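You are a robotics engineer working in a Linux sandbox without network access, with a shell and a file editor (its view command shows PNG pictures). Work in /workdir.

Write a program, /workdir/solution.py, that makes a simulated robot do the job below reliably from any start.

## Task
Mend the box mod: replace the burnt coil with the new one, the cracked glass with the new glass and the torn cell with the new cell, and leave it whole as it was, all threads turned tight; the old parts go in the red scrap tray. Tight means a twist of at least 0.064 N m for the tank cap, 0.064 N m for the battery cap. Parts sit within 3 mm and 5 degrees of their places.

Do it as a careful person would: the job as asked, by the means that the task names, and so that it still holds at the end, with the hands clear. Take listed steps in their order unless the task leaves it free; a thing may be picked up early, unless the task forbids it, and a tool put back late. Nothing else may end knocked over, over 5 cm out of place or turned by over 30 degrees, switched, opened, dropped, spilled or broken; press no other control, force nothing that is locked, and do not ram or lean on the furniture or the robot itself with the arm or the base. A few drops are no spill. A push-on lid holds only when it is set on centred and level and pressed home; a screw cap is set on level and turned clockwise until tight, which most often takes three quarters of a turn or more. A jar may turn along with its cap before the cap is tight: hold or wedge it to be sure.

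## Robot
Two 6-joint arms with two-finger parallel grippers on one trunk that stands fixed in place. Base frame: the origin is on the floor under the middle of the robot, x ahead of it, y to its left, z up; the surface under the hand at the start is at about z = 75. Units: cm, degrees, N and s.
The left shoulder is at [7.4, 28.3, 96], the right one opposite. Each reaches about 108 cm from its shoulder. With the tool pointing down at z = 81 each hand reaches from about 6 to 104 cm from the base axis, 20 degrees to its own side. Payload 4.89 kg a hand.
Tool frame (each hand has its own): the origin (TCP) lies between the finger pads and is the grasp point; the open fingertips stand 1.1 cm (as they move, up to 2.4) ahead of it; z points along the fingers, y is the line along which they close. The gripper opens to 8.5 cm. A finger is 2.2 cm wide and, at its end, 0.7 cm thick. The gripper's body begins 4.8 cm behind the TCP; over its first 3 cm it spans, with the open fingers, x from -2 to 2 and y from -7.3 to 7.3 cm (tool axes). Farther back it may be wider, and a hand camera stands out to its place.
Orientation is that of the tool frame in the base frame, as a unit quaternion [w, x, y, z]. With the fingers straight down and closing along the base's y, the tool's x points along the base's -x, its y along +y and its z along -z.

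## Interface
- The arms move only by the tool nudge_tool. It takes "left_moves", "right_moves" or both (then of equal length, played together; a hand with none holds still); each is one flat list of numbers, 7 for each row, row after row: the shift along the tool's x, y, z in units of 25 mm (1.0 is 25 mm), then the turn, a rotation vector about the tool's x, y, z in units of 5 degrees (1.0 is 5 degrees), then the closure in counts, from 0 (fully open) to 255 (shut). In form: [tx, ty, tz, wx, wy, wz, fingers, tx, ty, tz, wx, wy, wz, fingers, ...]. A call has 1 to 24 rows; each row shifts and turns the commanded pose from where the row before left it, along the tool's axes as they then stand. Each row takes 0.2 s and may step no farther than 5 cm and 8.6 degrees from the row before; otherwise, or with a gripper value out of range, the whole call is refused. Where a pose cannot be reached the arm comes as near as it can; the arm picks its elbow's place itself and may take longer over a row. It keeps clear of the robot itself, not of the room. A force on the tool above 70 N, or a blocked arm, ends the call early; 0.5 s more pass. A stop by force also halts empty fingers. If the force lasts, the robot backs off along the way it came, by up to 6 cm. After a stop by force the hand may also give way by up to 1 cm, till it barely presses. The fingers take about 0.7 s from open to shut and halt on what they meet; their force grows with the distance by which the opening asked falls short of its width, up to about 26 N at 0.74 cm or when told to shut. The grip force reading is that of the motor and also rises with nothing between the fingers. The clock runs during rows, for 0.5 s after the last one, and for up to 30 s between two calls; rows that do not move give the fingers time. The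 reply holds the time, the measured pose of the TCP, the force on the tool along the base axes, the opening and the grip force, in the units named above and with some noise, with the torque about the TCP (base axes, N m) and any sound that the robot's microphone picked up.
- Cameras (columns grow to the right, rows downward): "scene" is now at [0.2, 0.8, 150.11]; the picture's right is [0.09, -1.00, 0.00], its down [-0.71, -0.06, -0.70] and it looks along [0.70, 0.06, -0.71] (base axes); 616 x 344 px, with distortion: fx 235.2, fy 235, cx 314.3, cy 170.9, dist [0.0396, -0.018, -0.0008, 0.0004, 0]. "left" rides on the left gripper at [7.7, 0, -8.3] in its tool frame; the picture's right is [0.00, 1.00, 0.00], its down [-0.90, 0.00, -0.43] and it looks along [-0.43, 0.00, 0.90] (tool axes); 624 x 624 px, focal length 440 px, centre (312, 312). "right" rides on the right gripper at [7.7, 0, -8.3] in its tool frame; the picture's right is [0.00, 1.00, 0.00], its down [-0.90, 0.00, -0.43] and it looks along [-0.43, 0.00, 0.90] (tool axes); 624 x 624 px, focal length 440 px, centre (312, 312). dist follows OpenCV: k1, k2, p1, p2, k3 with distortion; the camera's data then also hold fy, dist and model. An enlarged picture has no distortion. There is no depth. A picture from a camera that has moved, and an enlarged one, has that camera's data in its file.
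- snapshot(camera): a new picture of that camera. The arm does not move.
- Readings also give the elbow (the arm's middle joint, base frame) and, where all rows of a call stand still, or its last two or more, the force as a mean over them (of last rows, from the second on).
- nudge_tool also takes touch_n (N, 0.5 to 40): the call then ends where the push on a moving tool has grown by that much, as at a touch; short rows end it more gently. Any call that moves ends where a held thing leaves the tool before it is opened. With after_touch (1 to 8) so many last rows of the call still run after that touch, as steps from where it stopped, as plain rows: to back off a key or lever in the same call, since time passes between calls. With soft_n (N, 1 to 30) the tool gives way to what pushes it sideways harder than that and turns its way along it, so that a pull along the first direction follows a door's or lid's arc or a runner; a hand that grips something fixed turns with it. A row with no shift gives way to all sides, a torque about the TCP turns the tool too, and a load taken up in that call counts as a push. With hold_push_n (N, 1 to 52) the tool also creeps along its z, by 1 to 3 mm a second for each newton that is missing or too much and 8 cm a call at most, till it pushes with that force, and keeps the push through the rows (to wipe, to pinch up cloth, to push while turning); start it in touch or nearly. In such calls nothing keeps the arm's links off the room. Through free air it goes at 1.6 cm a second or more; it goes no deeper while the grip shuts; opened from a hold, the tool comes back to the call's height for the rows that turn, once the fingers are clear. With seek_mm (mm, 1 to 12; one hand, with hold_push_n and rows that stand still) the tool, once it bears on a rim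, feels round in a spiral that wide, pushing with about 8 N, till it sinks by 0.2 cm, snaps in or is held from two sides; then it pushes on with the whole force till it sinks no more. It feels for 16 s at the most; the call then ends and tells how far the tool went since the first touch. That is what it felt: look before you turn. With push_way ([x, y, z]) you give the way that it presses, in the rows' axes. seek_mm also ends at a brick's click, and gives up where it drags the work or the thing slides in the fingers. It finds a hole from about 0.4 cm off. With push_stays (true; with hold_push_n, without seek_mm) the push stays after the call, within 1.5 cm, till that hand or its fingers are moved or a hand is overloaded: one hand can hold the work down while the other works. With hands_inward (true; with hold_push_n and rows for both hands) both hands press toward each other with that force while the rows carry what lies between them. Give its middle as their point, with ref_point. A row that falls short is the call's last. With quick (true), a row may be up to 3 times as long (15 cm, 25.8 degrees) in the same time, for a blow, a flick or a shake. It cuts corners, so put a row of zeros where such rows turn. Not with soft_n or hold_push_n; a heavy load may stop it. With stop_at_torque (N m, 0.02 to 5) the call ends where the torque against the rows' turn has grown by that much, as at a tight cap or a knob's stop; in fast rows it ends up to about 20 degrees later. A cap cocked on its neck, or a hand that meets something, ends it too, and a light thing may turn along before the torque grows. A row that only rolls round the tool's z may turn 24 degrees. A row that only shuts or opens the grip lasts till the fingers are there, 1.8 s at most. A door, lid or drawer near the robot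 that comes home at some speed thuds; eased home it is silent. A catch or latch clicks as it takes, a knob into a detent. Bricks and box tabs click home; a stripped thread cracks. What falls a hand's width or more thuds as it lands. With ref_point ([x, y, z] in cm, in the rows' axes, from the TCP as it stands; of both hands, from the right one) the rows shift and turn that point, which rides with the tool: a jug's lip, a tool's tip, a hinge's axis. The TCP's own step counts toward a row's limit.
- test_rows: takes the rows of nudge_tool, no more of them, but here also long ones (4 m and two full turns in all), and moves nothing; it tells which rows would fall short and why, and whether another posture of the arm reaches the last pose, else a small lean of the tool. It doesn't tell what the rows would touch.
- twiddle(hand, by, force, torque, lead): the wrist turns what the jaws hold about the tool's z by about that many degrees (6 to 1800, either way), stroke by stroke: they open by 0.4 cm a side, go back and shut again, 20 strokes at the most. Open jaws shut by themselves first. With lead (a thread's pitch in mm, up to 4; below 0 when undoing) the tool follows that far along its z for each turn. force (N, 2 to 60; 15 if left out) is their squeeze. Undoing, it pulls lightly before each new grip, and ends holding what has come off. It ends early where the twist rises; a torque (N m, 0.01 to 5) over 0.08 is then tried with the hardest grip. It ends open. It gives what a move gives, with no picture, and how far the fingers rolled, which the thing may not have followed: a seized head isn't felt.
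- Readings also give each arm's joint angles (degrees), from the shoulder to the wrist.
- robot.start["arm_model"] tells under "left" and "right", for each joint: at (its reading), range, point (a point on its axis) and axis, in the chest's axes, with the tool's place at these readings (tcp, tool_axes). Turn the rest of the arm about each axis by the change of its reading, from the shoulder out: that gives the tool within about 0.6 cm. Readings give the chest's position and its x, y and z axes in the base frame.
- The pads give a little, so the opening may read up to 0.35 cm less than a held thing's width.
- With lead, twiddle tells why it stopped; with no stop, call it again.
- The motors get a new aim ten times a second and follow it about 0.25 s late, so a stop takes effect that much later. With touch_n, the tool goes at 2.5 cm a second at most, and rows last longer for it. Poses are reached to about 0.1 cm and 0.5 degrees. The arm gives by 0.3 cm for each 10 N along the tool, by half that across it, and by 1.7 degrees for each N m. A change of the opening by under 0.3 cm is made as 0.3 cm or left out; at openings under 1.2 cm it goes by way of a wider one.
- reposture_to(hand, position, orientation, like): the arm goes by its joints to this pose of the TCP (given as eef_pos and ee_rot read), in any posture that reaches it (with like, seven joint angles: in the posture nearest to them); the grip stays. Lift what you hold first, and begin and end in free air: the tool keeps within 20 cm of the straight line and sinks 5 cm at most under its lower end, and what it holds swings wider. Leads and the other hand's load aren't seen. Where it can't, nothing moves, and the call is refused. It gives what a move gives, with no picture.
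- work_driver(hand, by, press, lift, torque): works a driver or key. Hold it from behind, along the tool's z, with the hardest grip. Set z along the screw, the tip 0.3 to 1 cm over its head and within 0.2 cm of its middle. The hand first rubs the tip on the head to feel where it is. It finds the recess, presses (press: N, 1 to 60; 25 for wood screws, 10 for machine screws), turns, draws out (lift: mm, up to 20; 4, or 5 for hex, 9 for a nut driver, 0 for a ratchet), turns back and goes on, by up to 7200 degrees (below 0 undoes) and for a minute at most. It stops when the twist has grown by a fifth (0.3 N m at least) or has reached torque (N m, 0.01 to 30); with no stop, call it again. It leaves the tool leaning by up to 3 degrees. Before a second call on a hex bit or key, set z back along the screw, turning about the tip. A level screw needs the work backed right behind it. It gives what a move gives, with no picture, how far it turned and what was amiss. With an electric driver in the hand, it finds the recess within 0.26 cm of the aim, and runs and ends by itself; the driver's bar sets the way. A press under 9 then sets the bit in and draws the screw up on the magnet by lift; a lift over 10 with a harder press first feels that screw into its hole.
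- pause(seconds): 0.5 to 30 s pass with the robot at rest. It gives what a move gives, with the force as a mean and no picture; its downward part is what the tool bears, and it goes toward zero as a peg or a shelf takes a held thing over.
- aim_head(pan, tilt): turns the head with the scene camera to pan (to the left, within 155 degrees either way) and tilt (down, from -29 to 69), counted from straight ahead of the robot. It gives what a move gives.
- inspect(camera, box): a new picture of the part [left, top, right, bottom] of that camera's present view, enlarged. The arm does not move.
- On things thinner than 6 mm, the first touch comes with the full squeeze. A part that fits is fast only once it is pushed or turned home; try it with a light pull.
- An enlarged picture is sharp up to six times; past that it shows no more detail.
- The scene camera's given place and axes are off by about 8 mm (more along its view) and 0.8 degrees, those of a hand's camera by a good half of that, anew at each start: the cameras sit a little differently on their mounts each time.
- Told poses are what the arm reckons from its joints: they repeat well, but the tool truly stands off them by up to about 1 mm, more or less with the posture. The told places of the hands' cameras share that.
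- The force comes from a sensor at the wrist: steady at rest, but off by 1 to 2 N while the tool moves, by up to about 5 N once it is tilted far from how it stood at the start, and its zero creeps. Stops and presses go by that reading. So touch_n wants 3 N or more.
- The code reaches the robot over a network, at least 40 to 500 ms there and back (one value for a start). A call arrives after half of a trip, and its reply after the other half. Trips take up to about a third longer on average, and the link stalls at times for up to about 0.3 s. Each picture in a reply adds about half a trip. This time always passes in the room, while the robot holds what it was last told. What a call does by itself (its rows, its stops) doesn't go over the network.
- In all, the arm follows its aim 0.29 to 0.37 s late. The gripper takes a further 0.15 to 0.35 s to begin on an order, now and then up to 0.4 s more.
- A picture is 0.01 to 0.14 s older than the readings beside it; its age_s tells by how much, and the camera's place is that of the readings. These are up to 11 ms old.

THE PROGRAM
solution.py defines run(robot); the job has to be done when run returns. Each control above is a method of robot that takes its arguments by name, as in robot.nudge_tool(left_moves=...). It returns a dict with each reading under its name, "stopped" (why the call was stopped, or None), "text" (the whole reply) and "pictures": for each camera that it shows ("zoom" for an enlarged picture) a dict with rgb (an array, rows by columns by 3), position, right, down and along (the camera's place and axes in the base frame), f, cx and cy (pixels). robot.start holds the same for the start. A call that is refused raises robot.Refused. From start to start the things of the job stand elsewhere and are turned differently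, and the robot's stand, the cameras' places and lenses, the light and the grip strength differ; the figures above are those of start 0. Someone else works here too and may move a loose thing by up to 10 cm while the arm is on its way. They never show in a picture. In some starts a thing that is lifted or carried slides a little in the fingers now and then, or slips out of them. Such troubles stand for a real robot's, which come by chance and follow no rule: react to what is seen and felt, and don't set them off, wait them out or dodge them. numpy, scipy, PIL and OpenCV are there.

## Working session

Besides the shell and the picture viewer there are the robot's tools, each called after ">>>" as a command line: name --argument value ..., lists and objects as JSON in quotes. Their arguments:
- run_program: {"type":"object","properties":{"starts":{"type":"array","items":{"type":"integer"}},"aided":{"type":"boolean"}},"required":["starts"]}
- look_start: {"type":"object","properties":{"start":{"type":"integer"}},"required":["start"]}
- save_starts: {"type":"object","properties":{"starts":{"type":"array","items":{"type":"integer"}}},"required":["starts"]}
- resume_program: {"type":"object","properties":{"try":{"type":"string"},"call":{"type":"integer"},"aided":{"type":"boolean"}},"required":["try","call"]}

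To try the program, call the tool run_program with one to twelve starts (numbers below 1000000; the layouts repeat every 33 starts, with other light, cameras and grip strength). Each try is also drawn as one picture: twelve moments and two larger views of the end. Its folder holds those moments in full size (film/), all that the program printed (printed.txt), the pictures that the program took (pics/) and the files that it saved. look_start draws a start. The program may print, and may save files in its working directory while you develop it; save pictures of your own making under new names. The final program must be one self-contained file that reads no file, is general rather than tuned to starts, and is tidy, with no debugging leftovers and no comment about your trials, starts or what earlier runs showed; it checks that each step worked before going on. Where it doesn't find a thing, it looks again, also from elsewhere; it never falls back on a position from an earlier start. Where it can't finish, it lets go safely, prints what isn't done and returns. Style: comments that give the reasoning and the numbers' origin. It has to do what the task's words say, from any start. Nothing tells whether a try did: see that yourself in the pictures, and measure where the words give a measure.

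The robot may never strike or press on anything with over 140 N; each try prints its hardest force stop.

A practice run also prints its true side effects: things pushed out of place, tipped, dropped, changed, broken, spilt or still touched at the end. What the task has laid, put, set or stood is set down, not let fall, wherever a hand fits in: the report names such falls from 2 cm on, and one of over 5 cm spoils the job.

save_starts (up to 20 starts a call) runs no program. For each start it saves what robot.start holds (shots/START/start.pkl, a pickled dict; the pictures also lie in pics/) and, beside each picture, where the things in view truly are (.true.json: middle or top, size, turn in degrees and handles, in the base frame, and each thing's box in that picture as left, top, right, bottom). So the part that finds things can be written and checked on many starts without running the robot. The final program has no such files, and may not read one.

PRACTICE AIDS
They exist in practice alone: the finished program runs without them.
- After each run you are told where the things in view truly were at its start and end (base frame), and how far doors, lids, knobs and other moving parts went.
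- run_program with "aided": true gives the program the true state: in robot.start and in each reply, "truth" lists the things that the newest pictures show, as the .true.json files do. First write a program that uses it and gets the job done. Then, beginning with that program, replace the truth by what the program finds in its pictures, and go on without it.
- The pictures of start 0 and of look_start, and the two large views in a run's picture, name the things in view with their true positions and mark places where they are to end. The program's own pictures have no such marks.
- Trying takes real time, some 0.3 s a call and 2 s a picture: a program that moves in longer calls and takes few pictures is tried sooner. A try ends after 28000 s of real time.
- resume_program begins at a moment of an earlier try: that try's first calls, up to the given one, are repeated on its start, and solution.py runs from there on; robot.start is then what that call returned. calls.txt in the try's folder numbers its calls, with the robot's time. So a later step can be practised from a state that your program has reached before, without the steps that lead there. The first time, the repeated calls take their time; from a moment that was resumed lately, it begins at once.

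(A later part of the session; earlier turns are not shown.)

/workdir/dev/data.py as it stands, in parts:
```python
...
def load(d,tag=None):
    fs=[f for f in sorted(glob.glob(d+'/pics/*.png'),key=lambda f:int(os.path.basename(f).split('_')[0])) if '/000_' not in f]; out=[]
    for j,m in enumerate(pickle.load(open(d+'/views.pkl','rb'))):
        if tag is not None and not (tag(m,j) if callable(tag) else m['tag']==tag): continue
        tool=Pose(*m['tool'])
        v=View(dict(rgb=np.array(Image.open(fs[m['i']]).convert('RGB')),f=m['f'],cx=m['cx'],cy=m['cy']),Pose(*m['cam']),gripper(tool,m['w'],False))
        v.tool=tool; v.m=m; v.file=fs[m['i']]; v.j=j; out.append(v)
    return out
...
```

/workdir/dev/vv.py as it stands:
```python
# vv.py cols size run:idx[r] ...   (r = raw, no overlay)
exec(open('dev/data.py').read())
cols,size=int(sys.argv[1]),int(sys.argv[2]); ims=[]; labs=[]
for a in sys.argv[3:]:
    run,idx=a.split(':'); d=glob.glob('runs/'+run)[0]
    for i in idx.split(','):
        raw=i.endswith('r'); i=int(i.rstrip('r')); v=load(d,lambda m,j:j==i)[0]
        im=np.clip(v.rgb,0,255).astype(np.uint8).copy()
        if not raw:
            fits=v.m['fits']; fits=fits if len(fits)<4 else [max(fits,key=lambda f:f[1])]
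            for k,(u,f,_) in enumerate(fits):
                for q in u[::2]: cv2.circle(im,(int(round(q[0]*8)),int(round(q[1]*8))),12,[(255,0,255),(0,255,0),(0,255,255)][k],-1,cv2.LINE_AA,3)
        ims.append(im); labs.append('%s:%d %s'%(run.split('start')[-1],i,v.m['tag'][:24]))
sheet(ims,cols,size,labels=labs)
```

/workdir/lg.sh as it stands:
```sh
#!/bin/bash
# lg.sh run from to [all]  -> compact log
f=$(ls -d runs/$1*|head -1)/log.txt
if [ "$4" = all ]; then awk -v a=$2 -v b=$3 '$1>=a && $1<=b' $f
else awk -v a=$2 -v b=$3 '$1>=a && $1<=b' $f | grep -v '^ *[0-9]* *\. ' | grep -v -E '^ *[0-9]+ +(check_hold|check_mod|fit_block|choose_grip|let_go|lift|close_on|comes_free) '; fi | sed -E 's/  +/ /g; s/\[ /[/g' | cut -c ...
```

>>> run_program --starts '[0,1,2,16,3,4,8,17]' --aided true

```text
start 0: the program ran to its end; ended at 1337 s after 704 calls; force stops 0; side effects: none; picture: runs/026_start0/film.png
truly, at the start (base frame, cm): new glass middle [80.0, 26.9, 76.7], turned -86.0 degrees; new cell middle [72.1, 13.6, 78.5], turned 78.0 degrees; new coil middle [69.0, 21.4, 75.6], turned -19.0 degrees; tank cap middle [74.8, 4.7, 88.0], turned -90.0 degrees; battery cap middle [74.8, 0.9, 84.5], turned -90.0 degrees; cracked glass middle [74.8, 4.7, 85.9], turned -90.0 degrees; scrap tray top [76.2, -14.7, 75.7], turned -99.0 degrees; red scrap tray middle [76.2, -14.7, 76.5], turned -99.0 degrees; box mod middle [74.8, 2.8, 80.5], turned -90.0 degrees; service cradle middle [74.8, 2.8, 77.0], turned -90.0 degrees; new parts holder middle [74.8, 22.0, 76.3], turned -90.0 degrees; puff tester's pump knob middle [87.1, -44.0, 78.2], slid to -0.0 (shut 0.0, open 7.8); 12 V socket switch middle [96.4, 46.2, 80.7], turned to -12.0 degrees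 (shut -12.0, open 12.0)
truly, at the end (base frame, cm): new glass middle [74.8, 4.6, 85.9], turned 4.0 degrees; new cell middle [74.8, 0.8, 81.8], turned -172.0 degrees; new coil middle [74.8, 4.7, 85.2], turned 82.0 degrees; tank cap middle [74.8, 4.7, 88.0], turned -86.0 degrees; battery cap middle [74.8, 0.9, 84.5], turned -60.0 degrees; burnt coil middle [75.9, -18.1, 77.0], turned 150.0 degrees; cracked glass middle [76.7, -11.0, 77.1], turned -120.0 degrees; torn cell middle [76.1, -14.6, 78.9], turned -90.0 degrees; scrap tray top [76.1, -14.7, 75.7], turned -99.0 degrees; battery test key middle [77.6, -63.4, 78.2], slid to -0.0 (shut 0.0, open 0.2)
truly, parts that move: puff tester's pump knob slides from 0 (shut) to 78 (open) mm: -0 at the start, -0 to -0 on the way, -0 at the end; 12 V socket switch turns from -12 (shut) to 12 (open) degrees: -12 at the start, -12 to -12 on the way, -12 at the end; blister cover turns from 0 (shut) to 120 (open) degrees: -0 at the start, -0 to -0 on the way, -0 at the end; battery test key slides from 0 (shut) to 2 (open) mm: -0 at the start, -0 to -0 on the way, -0 at the end
The new coil sits 0.00 cm over its place.
The new glass sits inf cm over its place.
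The tank cap takes 0.19 N m after 724 degrees.
The tank cap sits 0.02 cm over its place.
The new cell sits inf cm over its place.
The battery cap takes 0.28 N m after 731 degrees.
The battery cap sits -0.04 cm over its place.
Trying again: the burnt coil is not where it was.
Trying again: the burnt coil is not where it was.
Trying again: the burnt coil is not where it was.
Trying again: the burnt coil is not where it was.
Trying again: the burnt coil is not where it was.
Trying again: the burnt coil is not where it was.
Trying again: the burnt coil is not where it was.
Trying again: the burnt coil is not where it was.
Trying again: the burnt coil is not where it was.
Trying again: the burnt coil is not where it was.
Trying again: the burnt coil is not where it was.
Trying again: the burnt coil is not where it was.
Stopped: too many tries with the burnt coil. Not done: check the burnt coil in the tray, check the torn cell in the tray.
calls 704 pictures 127 time 1337 cpu 88 wall 566

start 1: the program ran to its end; ended at 1101 s after 554 calls; force stops 1, the hardest at 72 N; side effects: none; picture: runs/026_start1/film.png
truly, at the start (base frame, cm): new glass middle [77.0, 10.9, 76.6], turned -1.0 degrees; new cell middle [73.9, 30.2, 78.2], turned 28.0 degrees; new coil middle [85.7, 22.1, 75.9], turned -107.0 degrees; tank cap middle [79.8, 4.7, 88.0], turned -90.0 degrees; battery cap middle [79.8, 0.9, 84.5], turned -90.0 degrees; cracked glass middle [79.8, 4.7, 85.9], turned -90.0 degrees; scrap tray top [81.6, -15.4, 75.7], turned -90.0 degrees; new parts holder middle [79.8, 22.0, 76.3], turned -90.0 degrees; red scrap tray middle [81.6, -15.4, 76.5], turned -90.0 degrees; box mod middle [79.8, 2.8, 80.5], turned -90.0 degrees
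truly, at the end (base frame, cm): new glass middle [79.8, 4.6, 85.9], turned 17.0 degrees; new cell middle [79.8, 0.8, 81.8], turned 118.0 degrees; new coil middle [79.8, 4.7, 85.2], turned 125.0 degrees; tank cap middle [79.8, 4.7, 88.0], turned -62.0 degrees; battery cap middle [79.8, 0.9, 84.5], turned -75.0 degrees; burnt coil middle [82.1, -18.5, 77.0], turned -119.0 degrees; cracked glass middle [81.6, -11.8, 77.1], turned -105.0 degrees; torn cell middle [82.0, -15.1, 78.9], turned -165.0 degrees; scrap tray top [81.6, -15.4, 75.7], turned -90.0 degrees
truly, parts that move: 12 V socket switch turns from -12 (shut) to 12 (open) degrees: -12 at the start, -12 to -12 on the way, -12 at the end; puff tester's pump knob slides from 0 (shut) to 78 (open) mm: -0 at the start, -0 to -0 on the way, -0 at the end; blister cover turns from 0 (shut) to 120 (open) degrees: -0 at the start, -0 to -0 on the way, -0 at the end; outlet B switch turns from -12 (shut) to 12 (open) degrees: -12 at the start, -12 to -12 on the way, -12 at the end
The new coil sits 0.02 cm over its place.
Trying again: the fingers met something over the new glass.
The new glass sits -0.00 cm over its place.
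The tank cap takes 0.29 N m after 724 degrees.
The tank cap sits 0.03 cm over its place.
The new cell sits inf cm over its place.
The battery cap takes 0.36 N m after 721 degrees.
The battery cap sits -0.03 cm over its place.
The mod is mended.
calls 554 pictures 72 time 1101 cpu 39 wall 437

start 2: the program ran to its end; ended at 422 s after 222 calls; force stops 0; side effects: none; picture: runs/026_start2/film.png
truly, at the start (base frame, cm): new glass middle [89.9, 19.1, 76.7], turned -165.0 degrees; new cell middle [79.0, 28.8, 78.2], turned -58.0 degrees; new coil middle [78.9, 18.0, 75.6], turned 166.0 degrees; tank cap middle [84.8, 4.7, 88.0], turned -90.0 degrees; battery cap middle [84.8, 0.9, 84.5], turned -90.0 degrees; cracked glass middle [84.8, 4.7, 85.9], turned -90.0 degrees; scrap tray top [86.6, -20.0, 75.7], turned -103.0 degrees; red scrap tray middle [86.6, -20.0, 76.5], turned -103.0 degrees; new parts holder middle [86.0, 24.7, 76.3], turned -94.0 degrees
truly, at the end (base frame, cm): new glass middle [89.9, 19.1, 76.7], turned -165.0 degrees; new cell middle [79.0, 28.8, 78.2], turned -58.0 degrees; new coil middle [78.9, 18.0, 75.6], turned 166.0 degrees; tank cap middle [70.9, -5.3, 76.9], turned 180.0 degrees; battery cap middle [84.8, 0.9, 84.5], turned -90.0 degrees; cracked glass middle [86.5, -19.9, 77.1], turned 165.0 degrees; scrap tray top [86.6, -20.0, 75.7], turned -103.0 degrees
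truly, parts that move: puff tester's pump knob slides from 0 (shut) to 78 (open) mm: -0 at the start, -0 to -0 on the way, -0 at the end; blister cover turns from 0 (shut) to 120 (open) degrees: -0 at the start, -0 to -0 on the way, -0 at the end; kit box right flap turns from 0 (shut) to 100 (open) degrees: 14 at the start, 14 to 14 on the way, 14 at the end
Trying again: the burnt coil is not where it was.
Stopped: no hand can get at the burnt coil. Not done: scrap the burnt coil, fit the new coil, fit the new glass, screw on the tank cap, take off the battery cap, scrap the torn cell, fit the new cell, screw on the battery cap, check the cracked glass in the tray, check the burnt coil in the tray, check the torn cell in the tray.
calls 222 pictures 46 time 422 cpu 34 wall 197

start 16: the program ran to its end; ended at 329 s after 192 calls; force stops 0; side effects: none; picture: runs/026_start16/film.png
truly, at the start (base frame, cm): new glass middle [85.8, 15.8, 76.6], turned 35.0 degrees; new cell middle [84.6, 5.3, 78.2], turned 20.0 degrees; new coil middle [91.9, -1.7, 75.9], turned 165.0 degrees; tank cap middle [89.8, -10.3, 88.0], turned -90.0 degrees; battery cap middle [89.8, -14.1, 84.5], turned -90.0 degrees; cracked glass middle [89.8, -10.3, 85.9], turned -90.0 degrees; scrap tray top [92.3, -35.7, 75.7], turned -88.0 degrees; box mod middle [89.8, -12.2, 80.5], turned -90.0 degrees; red scrap tray middle [92.3, -35.7, 76.5], turned -88.0 degrees
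truly, at the end (base frame, cm): new glass middle [85.8, 15.8, 76.6], turned 35.0 degrees; new cell middle [84.6, 5.3, 78.2], turned 20.0 degrees; new coil middle [91.9, -1.7, 75.9], turned 165.0 degrees; tank cap middle [71.8, -16.2, 76.9], turned 150.0 degrees; battery cap middle [89.8, -14.1, 84.5], turned -90.0 degrees; burnt coil middle [91.9, -39.0, 76.3], turned 76.0 degrees; cracked glass middle [92.2, -32.3, 77.1], turned -90.0 degrees; scrap tray top [92.3, -35.7, 75.7], turned -88.0 degrees
truly, parts that move: blister cover turns from 0 (shut) to 120 (open) degrees: -0 at the start, -0 to -0 on the way, -0 at the end; near tobacco pack's tray slides from 0 (shut) to 78 (open) mm: 0 at the start, 0 to 0 on the way, 0 at the end; puff tester's pump knob slides from 0 (shut) to 78 (open) mm: -0 at the start, -0 to -0 on the way, -0 at the end; kit box right flap turns from 0 (shut) to 100 (open) degrees: 14 at the start, 14 to 14 on the way, 14 at the end
Trying again: the burnt coil is not where it was.
Stopped: no hand can get at the burnt coil. Not done: scrap the burnt coil, fit the new coil, fit the new glass, screw on the tank cap, take off the battery cap, scrap the torn cell, fit the new cell, screw on the battery cap, check the cracked glass in the tray, check the burnt coil in the tray, check the torn cell in the tray.
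calls 192 pictures 43 time 329 cpu 28 wall 162

start 3: the program ran to its end; ended at 912 s after 526 calls; force stops 0; side effects: none; picture: runs/026_start3/film.png
truly, at the start (base frame, cm): new glass middle [79.6, 15.0, 78.1], turned 73.0 degrees; new cell middle [71.1, 19.8, 75.9], turned 90.0 degrees; new coil middle [85.6, 23.9, 75.9], turned -161.0 degrees; tank cap middle [79.8, 4.7, 88.0], turned -90.0 degrees; battery cap middle [79.8, 0.9, 84.5], turned -90.0 degrees; cracked glass middle [79.8, 4.7, 85.9], turned -90.0 degrees; scrap tray top [83.9, -19.7, 75.7], turned -70.0 degrees; new parts holder middle [79.8, 22.0, 76.3], turned -90.0 degrees; red scrap tray middle [83.9, -19.7, 76.5], turned -70.0 degrees; box mod middle [79.8, 2.8, 80.5], turned -90.0 degrees
truly, at the end (base frame, cm): new glass middle [79.8, 4.7, 85.9], turned 176.0 degrees; new cell middle [79.8, 0.9, 81.8], turned -116.0 degrees; new coil middle [79.8, 4.7, 85.2], turned 80.0 degrees; tank cap middle [79.8, 4.7, 88.0], turned -62.0 degrees; battery cap middle [79.8, 0.9, 84.5], turned -75.0 degrees; burnt coil middle [85.2, -22.9, 77.0], turned -106.0 degrees; cracked glass middle [82.7, -16.2, 77.1], turned -90.0 degrees; torn cell middle [83.7, -19.5, 78.9], turned -165.0 degrees; scrap tray top [84.0, -19.7, 75.7], turned -70.0 degrees
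truly, parts that move: puff tester's pump knob slides from 0 (shut) to 78 (open) mm: -0 at the start, -0 to -0 on the way, -0 at the end; blister cover turns from 0 (shut) to 120 (open) degrees: -0 at the start, -0 to -0 on the way, -0 at the end; 12 V socket switch turns from -12 (shut) to 12 (open) degrees: -12 at the start, -12 to -12 on the way, -12 at the end; near tobacco pack's tray slides from 0 (shut) to 78 (open) mm: 0 at the start, 0 to 0 on the way, 0 at the end
The new coil sits 0.01 cm over its place.
The new glass sits 0.01 cm over its place.
The tank cap takes 0.20 N m after 725 degrees.
The tank cap sits 0.01 cm over its place.
The new cell sits inf cm over its place.
The battery cap takes 0.38 N m after 719 degrees.
The battery cap sits -0.02 cm over its place.
The mod is mended.
calls 526 pictures 68 time 912 cpu 36 wall 391

start 4: the program ran to its end; ended at 956 s after 527 calls; force stops 0; side effects: none; picture: runs/026_start4/film.png
truly, at the start (base frame, cm): new glass middle [73.4, 20.4, 76.2], turned -87.0 degrees; new cell middle [74.0, 13.0, 78.2], turned 79.0 degrees; new coil middle [85.2, 20.3, 75.9], turned -33.0 degrees; tank cap middle [79.8, -0.3, 88.0], turned -90.0 degrees; battery cap middle [79.8, -4.1, 84.5], turned -90.0 degrees; cracked glass middle [79.8, -0.3, 85.9], turned -90.0 degrees; scrap tray top [85.0, -18.9, 75.7], turned -90.0 degrees; new parts holder middle [79.8, 17.0, 76.3], turned -90.0 degrees
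truly, at the end (base frame, cm): new glass middle [79.8, -0.3, 85.9], turned -53.0 degrees; new cell middle [79.7, -4.1, 81.8], turned -166.0 degrees; new coil middle [79.8, -0.3, 85.2], turned 150.0 degrees; tank cap middle [79.8, -0.3, 88.0], turned -86.0 degrees; battery cap middle [65.9, 5.7, 76.1], turned -143.0 degrees; cracked glass middle [85.0, -22.3, 77.1], turned -94.0 degrees; torn cell middle [84.9, -18.7, 78.9], turned -166.0 degrees; scrap tray top [85.0, -18.9, 75.7], turned -90.0 degrees
truly, parts that move: 12 V socket switch turns from -12 (shut) to 12 (open) degrees: -12 at the start, -12 to -12 on the way, -12 at the end; puff tester's pump knob slides from 0 (shut) to 78 (open) mm: -0 at the start, -0 to -0 on the way, -0 at the end; blister cover turns from 0 (shut) to 120 (open) degrees: -0 at the start, -0 to -0 on the way, -0 at the end; near tobacco pack's tray slides from 0 (shut) to 78 (open) mm: 0 at the start, 0 to 0 on the way, 0 at the end
Trying again: the burnt coil holds fast.
Trying again: the burnt coil is not where it was.
The new coil sits -0.01 cm over its place.
The new glass sits -0.05 cm over its place.
The tank cap takes 0.20 N m after 723 degrees.
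The tank cap sits -0.02 cm over its place.
Trying again: the torn cell holds fast.
The new cell sits inf cm over its place.
Trying again: the battery cap is not where it was.
Stopped: there is no room to set the battery cap down. Not done: screw on the battery cap, check the cracked glass in the tray, check the burnt coil in the tray, check the torn cell in the tray.
calls 527 pictures 77 time 956 cpu 48 wall 407

start 8: the program ran to its end; ended at 1228 s after 660 calls; force stops 0; side effects: none; picture: runs/026_start8/film.png
truly, at the start (base frame, cm): new glass middle [79.8, 31.6, 76.4], turned 148.0 degrees; new cell middle [90.6, 32.5, 78.5], turned -15.0 degrees; new coil middle [93.4, 10.4, 75.9], turned -19.0 degrees; tank cap middle [84.8, 9.7, 88.0], turned -90.0 degrees; battery cap middle [84.8, 5.9, 84.5], turned -90.0 degrees; cracked glass middle [84.8, 9.7, 85.9], turned -90.0 degrees; scrap tray top [88.5, -14.1, 75.7], turned -74.0 degrees; new parts holder middle [84.8, 27.0, 76.3], turned -90.0 degrees; box mod middle [84.8, 7.8, 80.5], turned -90.0 degrees; service cradle middle [84.8, 7.8, 77.0], turned -90.0 degrees
truly, at the end (base frame, cm): new glass middle [84.9, 9.6, 85.9], turned -124.0 degrees; new cell middle [84.8, 5.9, 81.8], turned 78.0 degrees; new coil middle [84.8, 9.7, 85.2], turned 92.0 degrees; tank cap middle [84.8, 9.7, 88.0], turned -61.0 degrees; battery cap middle [84.8, 5.9, 84.5], turned -61.0 degrees; cracked glass middle [88.3, -14.0, 77.1], turned 151.0 degrees; torn cell middle [89.3, -17.5, 78.9], turned 165.0 degrees; scrap tray top [88.6, -14.1, 75.7], turned -74.0 degrees
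truly, parts that move: puff tester's pump knob slides from 0 (shut) to 78 (open) mm: -0 at the start, -0 to -0 on the way, -0 at the end; blister cover turns from 0 (shut) to 120 (open) degrees: -0 at the start, -0 to -0 on the way, -0 at the end; 12 V socket switch turns from -12 (shut) to 12 (open) degrees: -12 at the start, -12 to -12 on the way, -12 at the end; near tobacco pack's tray slides from 0 (shut) to 78 (open) mm: 0 at the start, 0 to 0 on the way, 0 at the end; adapter's folding pins turns from 0 (shut) to 90 (open) degrees: 0 at the start, 0 to 0 on the way, 0 at the end
Trying again: the cracked glass is not where it was.
The new coil sits -0.01 cm over its place.
The new glass sits -0.04 cm over its place.
The tank cap takes 0.30 N m after 721 degrees.
The tank cap sits -0.04 cm over its place.
The new cell sits inf cm over its place.
The battery cap takes 0.25 N m after 723 degrees.
The battery cap sits -0.05 cm over its place.
The mod is mended.
calls 660 pictures 93 time 1228 cpu 55 wall 500

start 17: the program ran to its end; ended at 1094 s after 607 calls; force stops 0; side effects: none; picture: runs/026_start17/film.png
truly, at the start (base frame, cm): new glass middle [91.2, 23.8, 76.5], turned -95.0 degrees; new cell middle [83.3, 8.0, 78.5], turned -179.0 degrees; tank cap middle [84.8, -0.3, 88.0], turned -90.0 degrees; battery cap middle [84.8, -4.1, 84.5], turned -90.0 degrees; cracked glass middle [84.8, -0.3, 85.9], turned -90.0 degrees; scrap tray top [86.9, -22.0, 75.7], turned -91.0 degrees; new parts holder middle [84.8, 17.0, 76.3], turned -90.0 degrees
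truly, at the end (base frame, cm): new glass middle [84.9, -0.3, 85.9], turned 25.0 degrees; new cell middle [84.8, -4.1, 81.8], turned -14.0 degrees; tank cap middle [84.8, -0.3, 88.0], turned -96.0 degrees; battery cap middle [84.8, -4.1, 84.5], turned -76.0 degrees; burnt coil middle [87.1, -18.1, 77.0], turned -134.0 degrees; cracked glass middle [86.9, -25.6, 77.1], turned -116.0 degrees; torn cell middle [86.7, -21.9, 78.9], turned -165.0 degrees; scrap tray top [86.9, -22.0, 75.7], turned -91.0 degrees
truly, parts that move: 12 V socket switch turns from -12 (shut) to 12 (open) degrees: -12 at the start, -12 to -12 on the way, -12 at the end; puff tester's pump knob slides from 0 (shut) to 78 (open) mm: -0 at the start, -0 to -0 on the way, -0 at the end; blister cover turns from 0 (shut) to 120 (open) degrees: -0 at the start, -0 to -0 on the way, -0 at the end; near tobacco pack's tray slides from 0 (shut) to 78 (open) mm: 0 at the start, 0 to 0 on the way, 0 at the end; outlet B switch turns from -12 (shut) to 12 (open) degrees: -12 at the start, -12 to -12 on the way, -12 at the end
The new coil sits 0.01 cm over its place.
The new glass sits -0.04 cm over its place.
The tank cap takes 0.24 N m after 737 degrees.
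The tank cap sits -0.00 cm over its place.
Trying again: the new cell is not in the fingers.
The new cell sits inf cm over its place.
The battery cap takes 0.28 N m after 721 degrees.
The battery cap sits 0.05 cm over its place.
The mod is mended.
calls 607 pictures 81 time 1094 cpu 48 wall 458
```

```bash
cd /workdir; grep -H "heard" runs/026_*/log.txt | sed -E 's/.*start([0-9]+).log.txt: *([0-9]+).*heard/\1:\2/' | tr '\n' ';'; echo; n=$(grep -m1 "met something" runs/026_start1/log.txt | awk '{print $1}'); W=190 ./lg.sh 026_start1/ $((n-12)) $((n+30)) all | grep -v "fit (" | head -60
```

```text
0:135: pop;0:215: snap;1:154: pop;1:217: snap;1:228: pop stops so far: 1, the hardest at 72 N;1:230: snap stops so far: 1, the hardest at 72 N;16:138: pop;17:151: pop;17:235: snap;2:168: pop;3:150: pop;3:213: snap;4:154: pop;4:252: snap;8:216: pop;8:333: snap;awk: fatal: cannot open file `runs/026_start1/calls.txt/log.txt' for reading: Not a directory
```

```bash
cd /workdir; for s in 2 16 4 8; do echo "== $s"; n=$(grep -m1 "not where" runs/026_start$s/log.txt | awk '{print $1}'); ./lg.sh 026_start$s/ $((n-14)) $((n+14)) | grep -v "fit_block\|= comes\|= let_go"; done
```

```text
== 2
== 16
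== 4
== 8awk: fatal: cannot open file `runs/026_start2/calls.txt/log.txt' for reading: Not a directory
awk: fatal: cannot open file `runs/026_start16/calls.txt/log.txt' for reading: Not a directory
awk: fatal: cannot open file `runs/026_start4/calls.txt/log.txt' for reading: Not a directory
awk: fatal: cannot open file `runs/026_start8/calls.txt/log.txt' for reading: Not a directory
```

```bash
cd /workdir; sed -i 's#^f=.*#f=runs/${1%:*}_start${1\#*:}/log.txt#' lg.sh; W=170 ./lg.sh 026:1 208 250 all | grep -v "fit (\|TRUTH new coil" | sed 's/stops so far.*//' | head -60
```

```text
 208 check_hold new coil v32
 208 = check_hold None held [-0.01 0. 2.41] tilt 0.6 
 208 check_mod v32
 208 = check_mod None [79.8 2.78 75. ] yaw 0.6 
 209 . l 6 touch_=5 [79.7, 4.71, 89.02] F [-0.1, -0.2, 0.5] Tz -0.02 w 1.22 33.6 
 210 . l 1 [79.8, 4.72, 89.24] F [0.2, 0.4, 0.6] Tz -0.02 w 1.22 34.3 
 211 . l 17 touch_=3 [79.79, 4.72, 88.61] F [-0.3, -1.0, 0.4] Tz 0.0 w 1.22 33.7 STOP the force on the tool changed by as much as was asked; the c
 212 . l 3 hold_p=7 seek_m=3 [79.5, 4.63, 87.83] F [1.0, -0.4, 1.0] Tz -0.02 w 1.22 33.7 STOP it sank and bears again, or is held from two sides; the comm the left tool w
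 212 let_go new coil
 213 . l 1 [79.51, 4.63, 87.83] F [0.2, -0.2, 0.3] Tz -0.02 w 2.28 0.0 
 214 . l 4 [79.48, 4.63, 91.19] F [0.1, -0.4, 0.2] Tz -0.02 w 2.28 0.0 
 214 = let_go P[79.55 4.61 85.42] z[-0.02 0. 1. ] 
 214 press_coil left
 215 . l 1 [79.47, 4.63, 91.18] F [0.4, 0.1, 0.1] Tz -0.03 w 0.0 27.4 
 216 . l 1 [79.8, 4.63, 89.59] F [-0.2, 0.1, 0.8] Tz 0.0 w 0.0 27.3 
 217 . l 24 touch_=20 [79.8, 4.59, 88.92] F [-0.6, -0.3, 2.7] Tz 0.0 w 0.0 24.2 STOP the force on the tool changed by as much as was asked; the c heard: snap
 218 . l 2 [79.8, 4.73, 89.54] F [-0.1, -0.1, 0.6] Tz -0.03 w 0.0 27.3 
 219 . l 1 [79.78, 4.73, 91.33] F [0.1, -0.2, 0.1] Tz -0.01 w 0.0 27.5 
 220 . l 1 [79.78, 4.72, 91.38] F [0.2, -0.1, 0.7] Tz -0.02 w 3.99 0.0 
 220 height_on_mod new coil left
 222 check_mod v33
 222 = check_mod None [79.82 2.75 75. ] yaw 0.1 
 222 = height_on_mod 0.02 
 222 = fit True 
 222 fit new glass
 222 close_on new glass ()
 222 choose_grip new glass ()
 222 = choose_grip left tilt -40 P[76.99 12.58 77.78] z[-0.01 -0.77 -0.64] 
 223 . l 10 [77.0, 12.59, 81.56] F [-0.7, 0.0, 1.6] Tz 0.08 w 3.99 0.1 
 224 . l 1 [76.99, 12.58, 81.55] F [-0.4, -0.1, 1.3] Tz 0.05 w 3.61 0.1 
 224 check_part new glass left
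 226 = check_part None P[76.97 10.9 76.56] z[-0.01 -1. -0. ] 
 227 . l 24 [77.75, 10.14, 82.18] F [5.1, 28.3, 36.1] Tz 0.81 w 3.61 0.2 
 228 . l 2 [78.25, 10.19, 82.93] F [0.6, 3.6, 4.8] Tz 0.05 w 3.61 0.0 STOP the force on the tool passed its limit at 72 N (the readings heard: pop 
 229 . l 24 touch_=4 [78.37, 10.46, 83.03] F [1.1, 3.1, 2.2] Tz 0.04 w 3.61 0.1 STOP the force on the tool changed by as much as was asked; the c 
 230 . l 1 [78.28, 10.26, 86.83] F [1.4, 1.6, 0.7] Tz 0.03 w 3.61 0.1 heard: snap 
 230 !! Mishap('the fingers met something over the new glass')
 230 find new glass
 231 . l 15 [73.76, 10.87, 101.38] F [-0.1, -0.3, 0.0] Tz -0.02 w 3.61 0.1 
 232 . l 1 [73.76, 10.87, 101.37] F [0.0, -0.4, 0.3] Tz -0.01 w 8.51 0.1 
 234 identify new glass [76.73 10.91 77. ]
 235 . l 5 [73.42, 10.93, 93.07] F [0.1, 0.0, 0.9] Tz 0.0 w 8.51 0.0 
 238 . l 14 [76.72, 14.19, 93.02] F [0.0, 0.2, 0.2] Tz -0.03 w 8.51 0.0 
 240 = identify True P[76.96 10.9 76.57] z[-0.01 -1. -0. ] 
 240 fit new glass
 240 close_on new glass ()
 240 choose_grip new glass ()
 240 = choose_grip left tilt 140 P[76.98 12.57 77.82] z[-0.01 -0.77 -0.64] 
 241 . l 24 [77.0, 12.65, 86.37] F [-0.5, -0.2, 1.0] Tz 0.05 w 8.51 0.2 
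 242 . l 3 [76.99, 12.64, 81.65] F [-0.5, -0.1, 1.5] Tz 0.05 w 8.51 0.1 
 243 . l 1 [76.98, 12.64, 81.65] F [-0.5, 0.1, 1.2] Tz 0.06 w 3.65 0.0 
 243 check_part new glass left
 245 = check_part None P[76.96 10.91 76.58] z[-0.01 -1. -0. ] 
 246 . l 1 [77.0, 12.52, 80.5] F [-0.7, -0.4, 0.9] Tz 0.05 w 3.65 0.1 
 247 . l 14 touch_=4 [77.01, 12.61, 77.79] F [-0.7, -0.1, 1.4] Tz 0.07 w 3.65 0.0 
 248 . l 1 [76.9, 12.6, 77.91] F [-0.7, -0.1, 0.9] Tz 0.07 w 3.65 0.0 
 249 . l 1 [77.04, 12.61, 77.83] F [-0.5, -0.4, 1.4] Tz 0.05 w 3.65 0.2 
 250 . l 1 [76.93, 12.49, 78.03] F [-0.6, -0.2, 1.2] Tz 0.05 w 3.65 0.0 
```

```bash
cd /workdir; for s in 2 16 4 8; do echo "== $s"; n=$(grep -m1 "not where" runs/026_start$s/log.txt | awk '{print $1}'); ./lg.sh 026:$s $((n-12)) $((n+12)) | grep -v "fit_block\|= comes\|= let_go"; done
```

```text
== 2
 172 fit (v26) found 0.52 moved [-0. -0.01 -0.03] paint 0.00
 172 = check_hold None held [0.13 0. 3.92] tilt 29.3 
 172 set_down burnt coil ()
 173 TRUTH burnt coil [85.9, -7.9, 92.0] yaw 96.0 tilt 18
 174 TRUTH burnt coil [86.7, -16.1, 83.2] yaw -13.0 tilt 30
 176 fit (v27) found 0.70 moved [-0.01 0.04 0. ] 
 176 fit (v27) found 0.48 moved [-0.06 0.01 -0.06] paint 0.00
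 176 = check_hold None held [-0.05 0. 3.64] tilt 30.6 
 177 TRUTH burnt coil [85.4, -15.7, 79.0] yaw -14.0 tilt 30
 178 TRUTH burnt coil [85.5, -15.7, 77.2] yaw -14.0 tilt 30
 179 TRUTH burnt coil [85.2, -15.6, 76.3] yaw 73.0 tilt 90
 180 check_part burnt coil left
 182 fit (v28) found 0.31 moved [-0. -0.03 -0. ] paint 0.00
 182 !! Mishap('the burnt coil is not where it was')
 182 find burnt coil
 188 identify burnt coil [84.97 -14.86 76.98]
 194 fit (v30 v31) found 0.24 moved [0.01 0.02 0.01] paint 0.95
 194 fit (v30 v31) found 0.24 moved [0.03 0.02 0.02] paint 0.95
 194 = identify False 
 194 identify burnt coil [86.45 -4.13 76.98]
== 16
 142 fit (v22) found 0.43 moved [-0. 0.02 0.07] paint 0.91
 142 = check_hold None held [0. 0. 2.75] tilt -14.2 
 142 set_down burnt coil ()
 143 TRUTH burnt coil [92.3, -39.4, 82.1] yaw 165.0 tilt 14
 145 fit (v23) found 0.80 moved [0.03 0.33 0. ] 
 145 fit (v23) found 0.34 moved [-0.02 0. 0.02] paint 0.80
 145 = check_hold None held [-0.39 0. 2.62] tilt -31.9 
 146 TRUTH burnt coil [92.0, -39.1, 81.9] yaw 165.0 tilt 32
 148 fit (v24) found 0.71 moved [0.07 0.01 0. ] 
 148 fit (v24) found 0.34 moved [0.05 -0.01 0.02] paint 0.80
 148 = check_hold None held [-0.44 0. 2.73] tilt -32.6 
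 149 TRUTH burnt coil [92.0, -39.0, 77.9] yaw 165.0 tilt 33
 150 TRUTH burnt coil [92.1, -39.0, 77.1] yaw 165.0 tilt 33
 151 TRUTH burnt coil [91.9, -39.0, 76.3] yaw 76.0 tilt 90
 152 check_part burnt coil right
 154 fit (v25) found 0.24 moved [0.05 0.02 0. ] paint 0.66
 154 !! Mishap('the burnt coil is not where it was')
 154 find burnt coil
 158 identify burnt coil [89.2 -30.35 77.08]
 164 fit (v27 v28) found 0.06 moved [0.03 -0.03 0.01] paint 0.92
 164 fit (v27 v28) found 0.06 moved [0. 0. -0.] paint 0.81
 164 = identify False 
 164 identify burnt coil [94.68 -29.97 77.08]
== 4
 158 fit (v23) found 0.43 moved [0. -0.01 -0.04] paint 0.00
 158 = check_hold None held [0.41 0. 3.34] tilt 30.2 
 158 set_down burnt coil ()
 159 TRUTH burnt coil [84.8, -18.0, 82.7] yaw -74.0 tilt 30
 161 fit (v24) found 0.77 moved [0.01 0.08 0. ] 
 161 fit (v24) found 0.43 moved [-0.01 0.05 -0.04] paint 0.00
 161 = check_hold None held [0.25 0. 3.16] tilt 31.2 
 162 TRUTH burnt coil [84.9, -14.5, 82.5] yaw -54.0 tilt 31
 164 fit (v25) found 0.68 moved [0.03 0.03 0. ] 
 164 fit (v25) found 0.43 moved [-0.01 0.03 -0.01] paint 0.00
 164 = check_hold None held [0.22 -0. 3.15] tilt 31.3 
 165 TRUTH burnt coil [84.9, -14.5, 79.0] yaw -54.0 tilt 31
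 166 TRUTH burnt coil [85.1, -14.9, 77.0] yaw -61.0 tilt 0
 167 check_part burnt coil right
 169 fit (v26) found 0.85 moved [-0. -0.04 0.02] paint 0.00
 169 !! Mishap('the burnt coil is not where it was')
 169 find burnt coil
 173 identify burnt coil [81.64 -9.86 77.04]
 179 fit (v28 v29) found 0.28 moved [0. -0. -0.05] paint 0.19
 179 fit (v28 v29) found 0.27 moved [0. -0. -0.03] paint 0.20
 179 = identify False 
 179 identify burnt coil [85.14 -14.2 77.04]
== 8
 145 fit (v25) found 0.75 moved [0.01 -0. -0.01] paint 0.72
 145 = check_hold None held [-0.02 0. 2.25] tilt -0.3 
 146 TRUTH cracked glass [62.8, 3.9, 77.5] yaw 165.0 tilt 1
 147 TRUTH cracked glass [62.8, 3.9, 76.4] yaw 165.0 tilt 0
 149 check_part cracked glass left
 151 fit (v26) found 0.85 moved [-0.04 -0. -0.04] paint 0.48
 151 = check_part None P[62.79 3.86 76.4 ] z[-0. 0. 1.] 
 151 = scrap False 
 151 scrap cracked glass
 151 = choose_grip right tilt 0 P[62.79 3.86 78.59] z[0. -0. -1.] 
 153 TRUTH cracked glass [61.1, -1.7, 76.4] yaw 166.0 tilt 0
 154 TRUTH cracked glass [60.2, -4.6, 76.4] yaw 166.0 tilt 0
 154 check_part cracked glass right
 156 fit (v27) found 0.07 moved [-0.01 0.01 0. ] paint 0.00
 156 !! Mishap('the cracked glass is not where it was')
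 156 find cracked glass
 160 identify cracked glass [51.64 1.43 77.04]
 166 fit (v29 v30) found 0.20 moved [-0. 0.02 0.03] paint 0.34
 166 fit (v29 v30) found 0.20 moved [0.01 0.02 0.01] paint 0.33
 166 = identify False 
 166 identify cracked glass [51.51 9.76 77.04]
```

```bash
cd /workdir; for s in 2 16 4 3; do echo "== $s"; n=$(grep -m1 "scrap burnt coil" runs/026_start$s/log.txt | awk '{print $1}'); m=$(grep -m1 "set_down burnt coil" runs/026_start$s/log.txt | awk '{print $1}'); W=140 ./lg.sh 026:$s $((n+5)) $((m)) all | grep -E "TRUTH|touch|Mish|= check_hold|heard|= close_on|= comes" | sed 's/STOP.*; the c/STOP/'; done;  grep -n "torn cell holds" -B12 runs/026_start4/log.txt | grep -E "TRUTH|touch|Mish|heard|= close_on|= comes| \. " | cut -c1-150
```

```text
== 2
 161 . l 8 touch_=4 [84.82, 4.65, 87.68] F [-0.4, -0.9, 0.4] Tz 0.0 w 2.3 0.1 
 167 = close_on None held [0.02 -0. 2.5 ] 
 168 TRUTH burnt coil [84.8, 4.7, 86.4] yaw -90.0 tilt 0
 168 . l 9 touch_=15 [84.8, 4.62, 88.83] F [-0.1, -0.6, -0.3] Tz -0.01 w 1.22 37.7 heard: pop
 169 = comes_free True 
 170 . l 1 touch_=15 [84.82, 4.61, 89.19] F [-0.4, 0.0, -0.3] Tz -0.02 w 1.22 38.0 
 172 = check_hold None held [0.13 0. 3.92] tilt 29.3 
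== 16
 132 . r 8 touch_=4 [89.82, -10.21, 87.68] F [-0.3, -0.8, 1.2] Tz 0.02 w 2.31 0.1 
 137 = close_on None held [0.02 0. 2.52] 
 138 TRUTH burnt coil [89.8, -10.3, 86.4] yaw -90.0 tilt 0
 138 . r 9 touch_=15 [89.83, -10.25, 88.98] F [0.1, -0.8, 0.2] Tz -0.02 w 1.19 41.1 heard: pop
 139 = comes_free True 
 140 . r 1 touch_=15 [89.83, -10.23, 89.16] F [0.0, -0.5, -0.1] Tz -0.01 w 1.19 41.9 
 142 = check_hold None held [0. 0. 2.75] tilt -14.2 
== 4
 134 . r 8 touch_=4 [79.98, -0.26, 87.71] F [-0.3, -0.4, 1.0] Tz 0.01 w 2.26 0.0 
 140 = close_on None held [0.02 0. 2.48] 
 141 TRUTH battery cap [79.9, -4.1, 85.6] yaw -90.0 tilt 1
 141 TRUTH burnt coil [79.9, -0.3, 86.4] yaw -90.0 tilt 1
 141 TRUTH box mod [79.8, -2.2, 81.7] yaw -90.0 tilt 1
 141 . r 9 touch_=15 [79.89, -0.33, 88.89] F [-0.1, -0.3, -2.7] Tz -0.03 w 1.21 29.4 
 143 TRUTH battery cap [79.8, -4.1, 84.6] yaw -90.0 tilt 0
 143 TRUTH burnt coil [79.8, -0.3, 85.3] yaw -90.0 tilt 0
 143 TRUTH box mod [79.8, -2.2, 80.6] yaw -90.0 tilt 0
 143 . r 8 touch_=8 [79.85, -0.23, 87.82] F [0.1, -2.3, 0.3] Tz 0.0 w 1.21 29.9 
 143 = comes_free False 
 143 !! Mishap('the burnt coil holds fast')
 151 . r 8 touch_=4 [79.82, -0.32, 87.75] F [-0.2, 0.0, 0.7] Tz 0.0 w 2.26 0.1 
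 153 = close_on None held [-0. 0. 2.51] 
 154 TRUTH burnt coil [79.8, -0.3, 86.4] yaw -90.0 tilt 0
 154 . r 9 touch_=15 [79.8, -0.3, 88.91] F [0.1, -0.2, -0.2] Tz -0.01 w 1.21 29.7 heard: pop
 155 = comes_free True 
 156 . r 1 touch_=15 [79.81, -0.32, 89.1] F [0.0, -0.3, -0.6] Tz -0.01 w 1.21 29.8 
 158 = check_hold None held [0.41 0. 3.34] tilt 30.2 
== 3
 143 . r 8 touch_=4 [79.71, 4.69, 87.61] F [-0.6, 0.0, 0.3] Tz 0.01 w 2.32 0.1 
 149 = close_on None held [0.05 0. 2.4 ] 
 150 TRUTH burnt coil [79.8, 4.7, 86.4] yaw -90.0 tilt 0
 150 . r 9 touch_=15 [79.73, 4.73, 88.73] F [0.0, 0.5, -0.6] Tz -0.01 w 1.2 25.1 heard: pop
 151 = comes_free True 
 152 . r 1 touch_=15 [79.75, 4.72, 89.04] F [-0.2, 0.3, -0.6] Tz -0.01 w 1.2 25.6 
 154 = check_hold None held [0.05 0. 2.32] tilt -2.0 
660- 435    . r 1  [79.79, -4.16, 87.81] F [-0.2, -0.4, 0.7] Tz -0.01 w 2.89 0.0 
661- 436    . r 8 touch_=4 [79.76, -4.17, 86.37] F [-0.4, -0.2, 0.6] Tz 0.0 w 2.89 0.1 
662- 438    . r 1  [79.76, -4.16, 86.39] F [-0.2, -0.3, 1.3] Tz 0.0 w 1.79 29.9 
663- 438   = close_on None held [0.02 0.   4.49] 
665- 439    TRUTH torn cell [79.8, -4.1, 83.0] yaw -90.0 tilt 0
666- 439    . r 9 touch_=15 [79.75, -4.17, 87.55] F [-0.2, -0.3, -0.5] Tz -0.03 w 1.79 29.9 
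667- 441    TRUTH torn cell [79.8, -4.1, 81.9] yaw -90.0 tilt 0
668- 441    . r 8 touch_=8 [79.78, -4.13, 86.41] F [-0.2, -0.3, -0.1] Tz 0.01 w 1.79 29.3 
669- 441   = comes_free False  
670: 441   !! Mishap('the torn cell holds fast')
```

```bash
cd /workdir; export OMP_NUM_THREADS=1 OPENBLAS_NUM_THREADS=1; python3 dev/vv.py 4 330 026_start2:26r,26,27r,28r 026_start16:22r,22,23r 026_start4:23r,23,24r,26r 026_start0:22r
```

```text
(no output)
```

View /tmp/m.png

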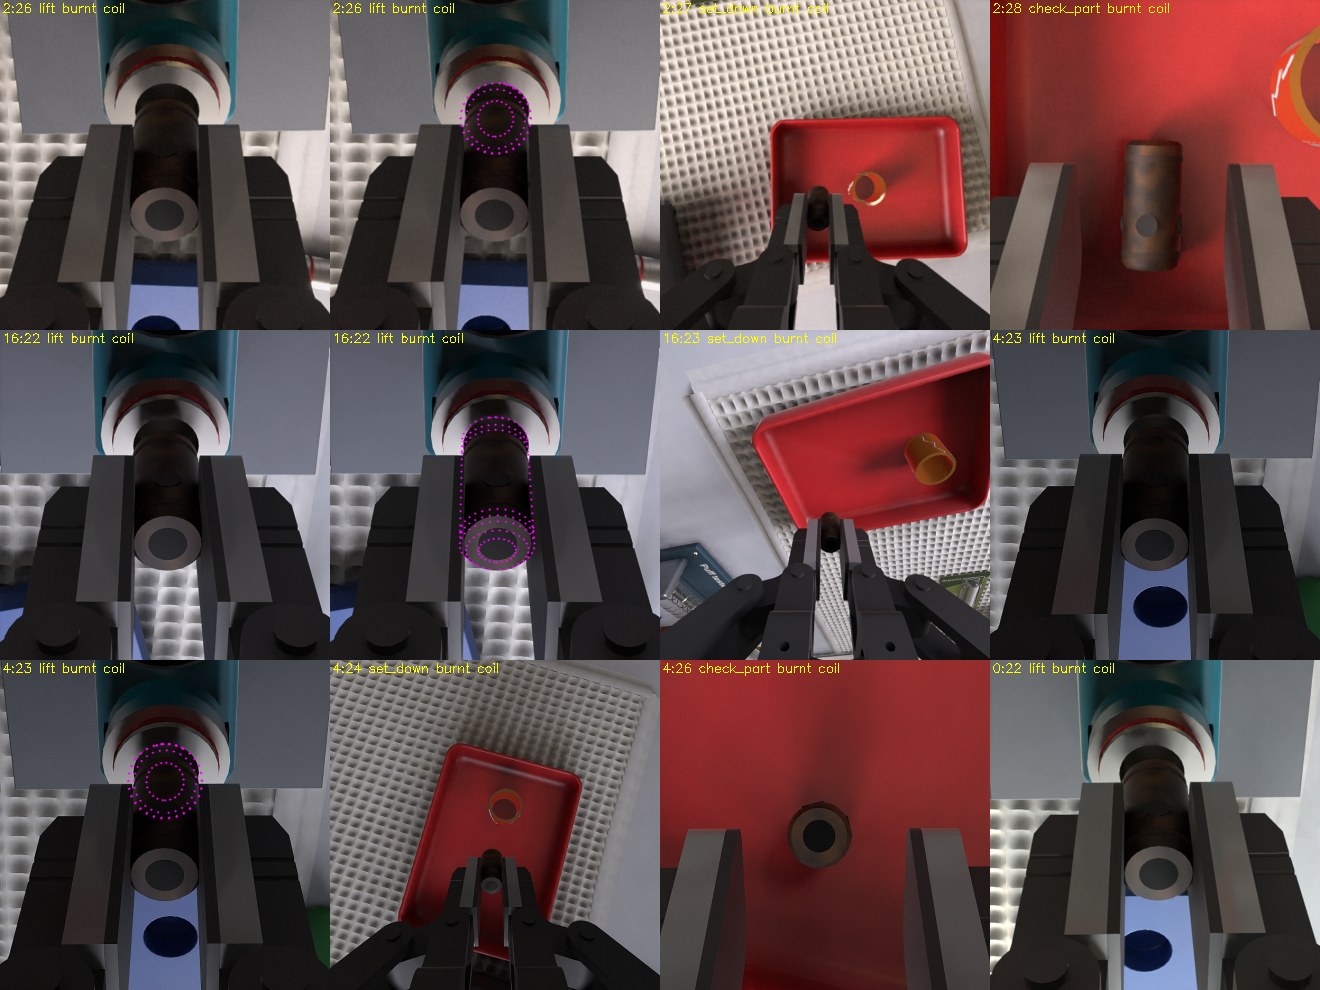

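```bash
cd /workdir; export OMP_NUM_THREADS=1 OPENBLAS_NUM_THREADS=1; cat > dev/t_slide.py <<'EOF'
# true in-hand position over each carry
import glob,pickle,sys,numpy as np
np.set_printoptions(precision=1,suppress=True,linewidth=200)
for d in sorted(sum((glob.glob('runs/%s_*'%a) for a in sys.argv[1:]),[])):
    V=pickle.load(open(d+'/views.pkl','rb')); prev={}
    for j,m in enumerate(V):
        for n,(seated,pose,held) in m['parts'].items():
            if not held: prev.pop(n,None); continue
            if n not in m['truth']: continue
            c,yaw,tilt=m['truth'][n]; p,R=m['tool']; q=R.T@(np.array(c)-p)
            if n not in prev: prev[n]=held
            h=prev[n]; ax=R@h[1][:,2]; t0=np.degrees(np.arccos(np.clip(ax[2],-1,1)))
            e=q-h[0]; dt=abs(tilt-t0)
            if np.abs(e[[0,2]]).max()>.22 or dt>4: print(d[5:],j,m['tag'],'true-initial',e,'tilt',tilt,'expected %.0f'%t0)
EOF
python3 dev/t_slide.py 025 026; n=$(grep -m1 "not in the fingers" runs/026_start17/log.txt | awk '{print $1}'); ./lg.sh 026:17 $((n-10)) $((n+12)) all | grep -v "fit (" | sed 's/STOP.*; the c/STOP/' | head -40
```

```text
025_start2 15 lift tank cap true-initial [-0.1 -0.1 -0.2] tilt 0 expected 0
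026_start0 45 set_down battery cap true-initial [-0.   0.   0.2] tilt 0 expected 1
026_start1 42 lift new glass true-initial [-0. -0. -0.] tilt 180 expected 1
026_start1 43 lower_onto_mod new glass true-initial [ 0.  -0.1  0. ] tilt 180 expected 0
026_start17 40 lift new glass true-initial [ 0.1 -0.1  0.1] tilt 180 expected 0
026_start17 41 lower_onto_mod new glass true-initial [-0.   0.1  0.2] tilt 180 expected 0
026_start17 67 lower_onto_mod new cell true-initial [-0.   0.   0.2] tilt 1 expected 0
026_start3 28 set_down new coil true-initial [0.1 0.  0.4] tilt 12 expected 1
026_start3 29 set_down new coil true-initial [-0.1 -0.   0.5] tilt 2 expected 15
026_start4 44 set_down new glass true-initial [ 0.1 -0.  -0.1] tilt 0 expected 180
026_start4 70 lift battery cap true-initial [-0.  -0.  -0.2] tilt 0 expected 180
026_start4 71 set_down battery cap true-initial [ 0.   0.  -0.1] tilt 1 expected 179
026_start8 21 lift tank cap true-initial [ 0.1  0.  -0.2] tilt 0 expected 0
026_start8 22 set_down tank cap true-initial [ 0.1  0.  -0.2] tilt 0 expected 0
 452 . r 1 [70.71, 5.76, 85.36] F [-0.1, 0.9, -0.6] Tz 0.01 w 2.88 0.0 
 452 check_part new cell right
 454 = check_part None P[70.69 5.8 78.37] z[-0. -0. 1.] 
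 455 . r 1 [70.74, 5.76, 84.28] F [0.0, -0.3, 0.0] Tz 0.01 w 2.88 0.1 
 456 . r 8 touch_=4 [70.68, 5.81, 82.84] F [0.4, 1.0, -0.4] Tz 0.02 w 2.88 0.0 
 458 . r 1 [70.68, 5.81, 82.86] F [0.4, 1.2, -0.1] Tz 0.01 w 1.8 24.9 
 458 = close_on None held [0.02 -0. 4.49] 
 458 lift new cell 2.00
 459 TRUTH new cell [70.7, 5.8, 80.2] yaw -179.0 tilt 0
 459 . r 6 touch_=15 [70.66, 5.82, 84.81] F [0.2, 0.1, -1.1] Tz -0.02 w 1.8 24.8 
 461 check_hold new cell v58
 461 = check_hold None held [-0.06 0. 4.67] tilt 0.3 
 461 lower_onto_mod new cell 0.00
 462 TRUTH new cell [68.8, 10.9, 75.9] yaw -158.0 tilt 90
 462 . r 14 [70.74, 5.96, 98.75] F [0.1, 0.4, -0.5] Tz -0.03 w 0.0 20.7 STOPommanded pose is now the 
 462 !! Mishap('the new cell is not in the fingers')
 462 find new cell
 463 . r 4 [67.57, 5.16, 101.57] F [0.5, 0.8, -0.9] Tz -0.01 w 0.0 19.8 
 464 . r 1 [67.57, 5.16, 101.57] F [0.6, 0.6, -0.5] Tz -0.02 w 8.53 0.2 
 466 identify new cell [68.77 10.13 77.14]
 467 . r 5 [65.64, 9.28, 93.2] F [-0.6, 0.2, 0.4] Tz 0.01 w 8.53 0.1 
 470 . r 14 [67.88, 13.26, 93.17] F [0.0, 0.3, -0.2] Tz -0.02 w 8.53 0.1 
 472 = identify True P[68.81 10.96 75.95] z[-0.37 0.93 0. ] 
 472 fit new cell
 472 close_on new cell ()
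 472 choose_grip new cell ()
 472 = choose_grip left tilt 52 P[68.3 12.22 77.75] z[0.23 -0.57 -0.79] 
 473 . r 20 [43.92, -50.03, 103.12] F [0.6, 0.4, -0.8] Tz -0.02 w 8.53 0.1 
 474 . l 15 [68.3, 12.23, 80.93] F [-0.6, -0.1, -0.3] Tz 0.03 w 2.88 0.2 
```

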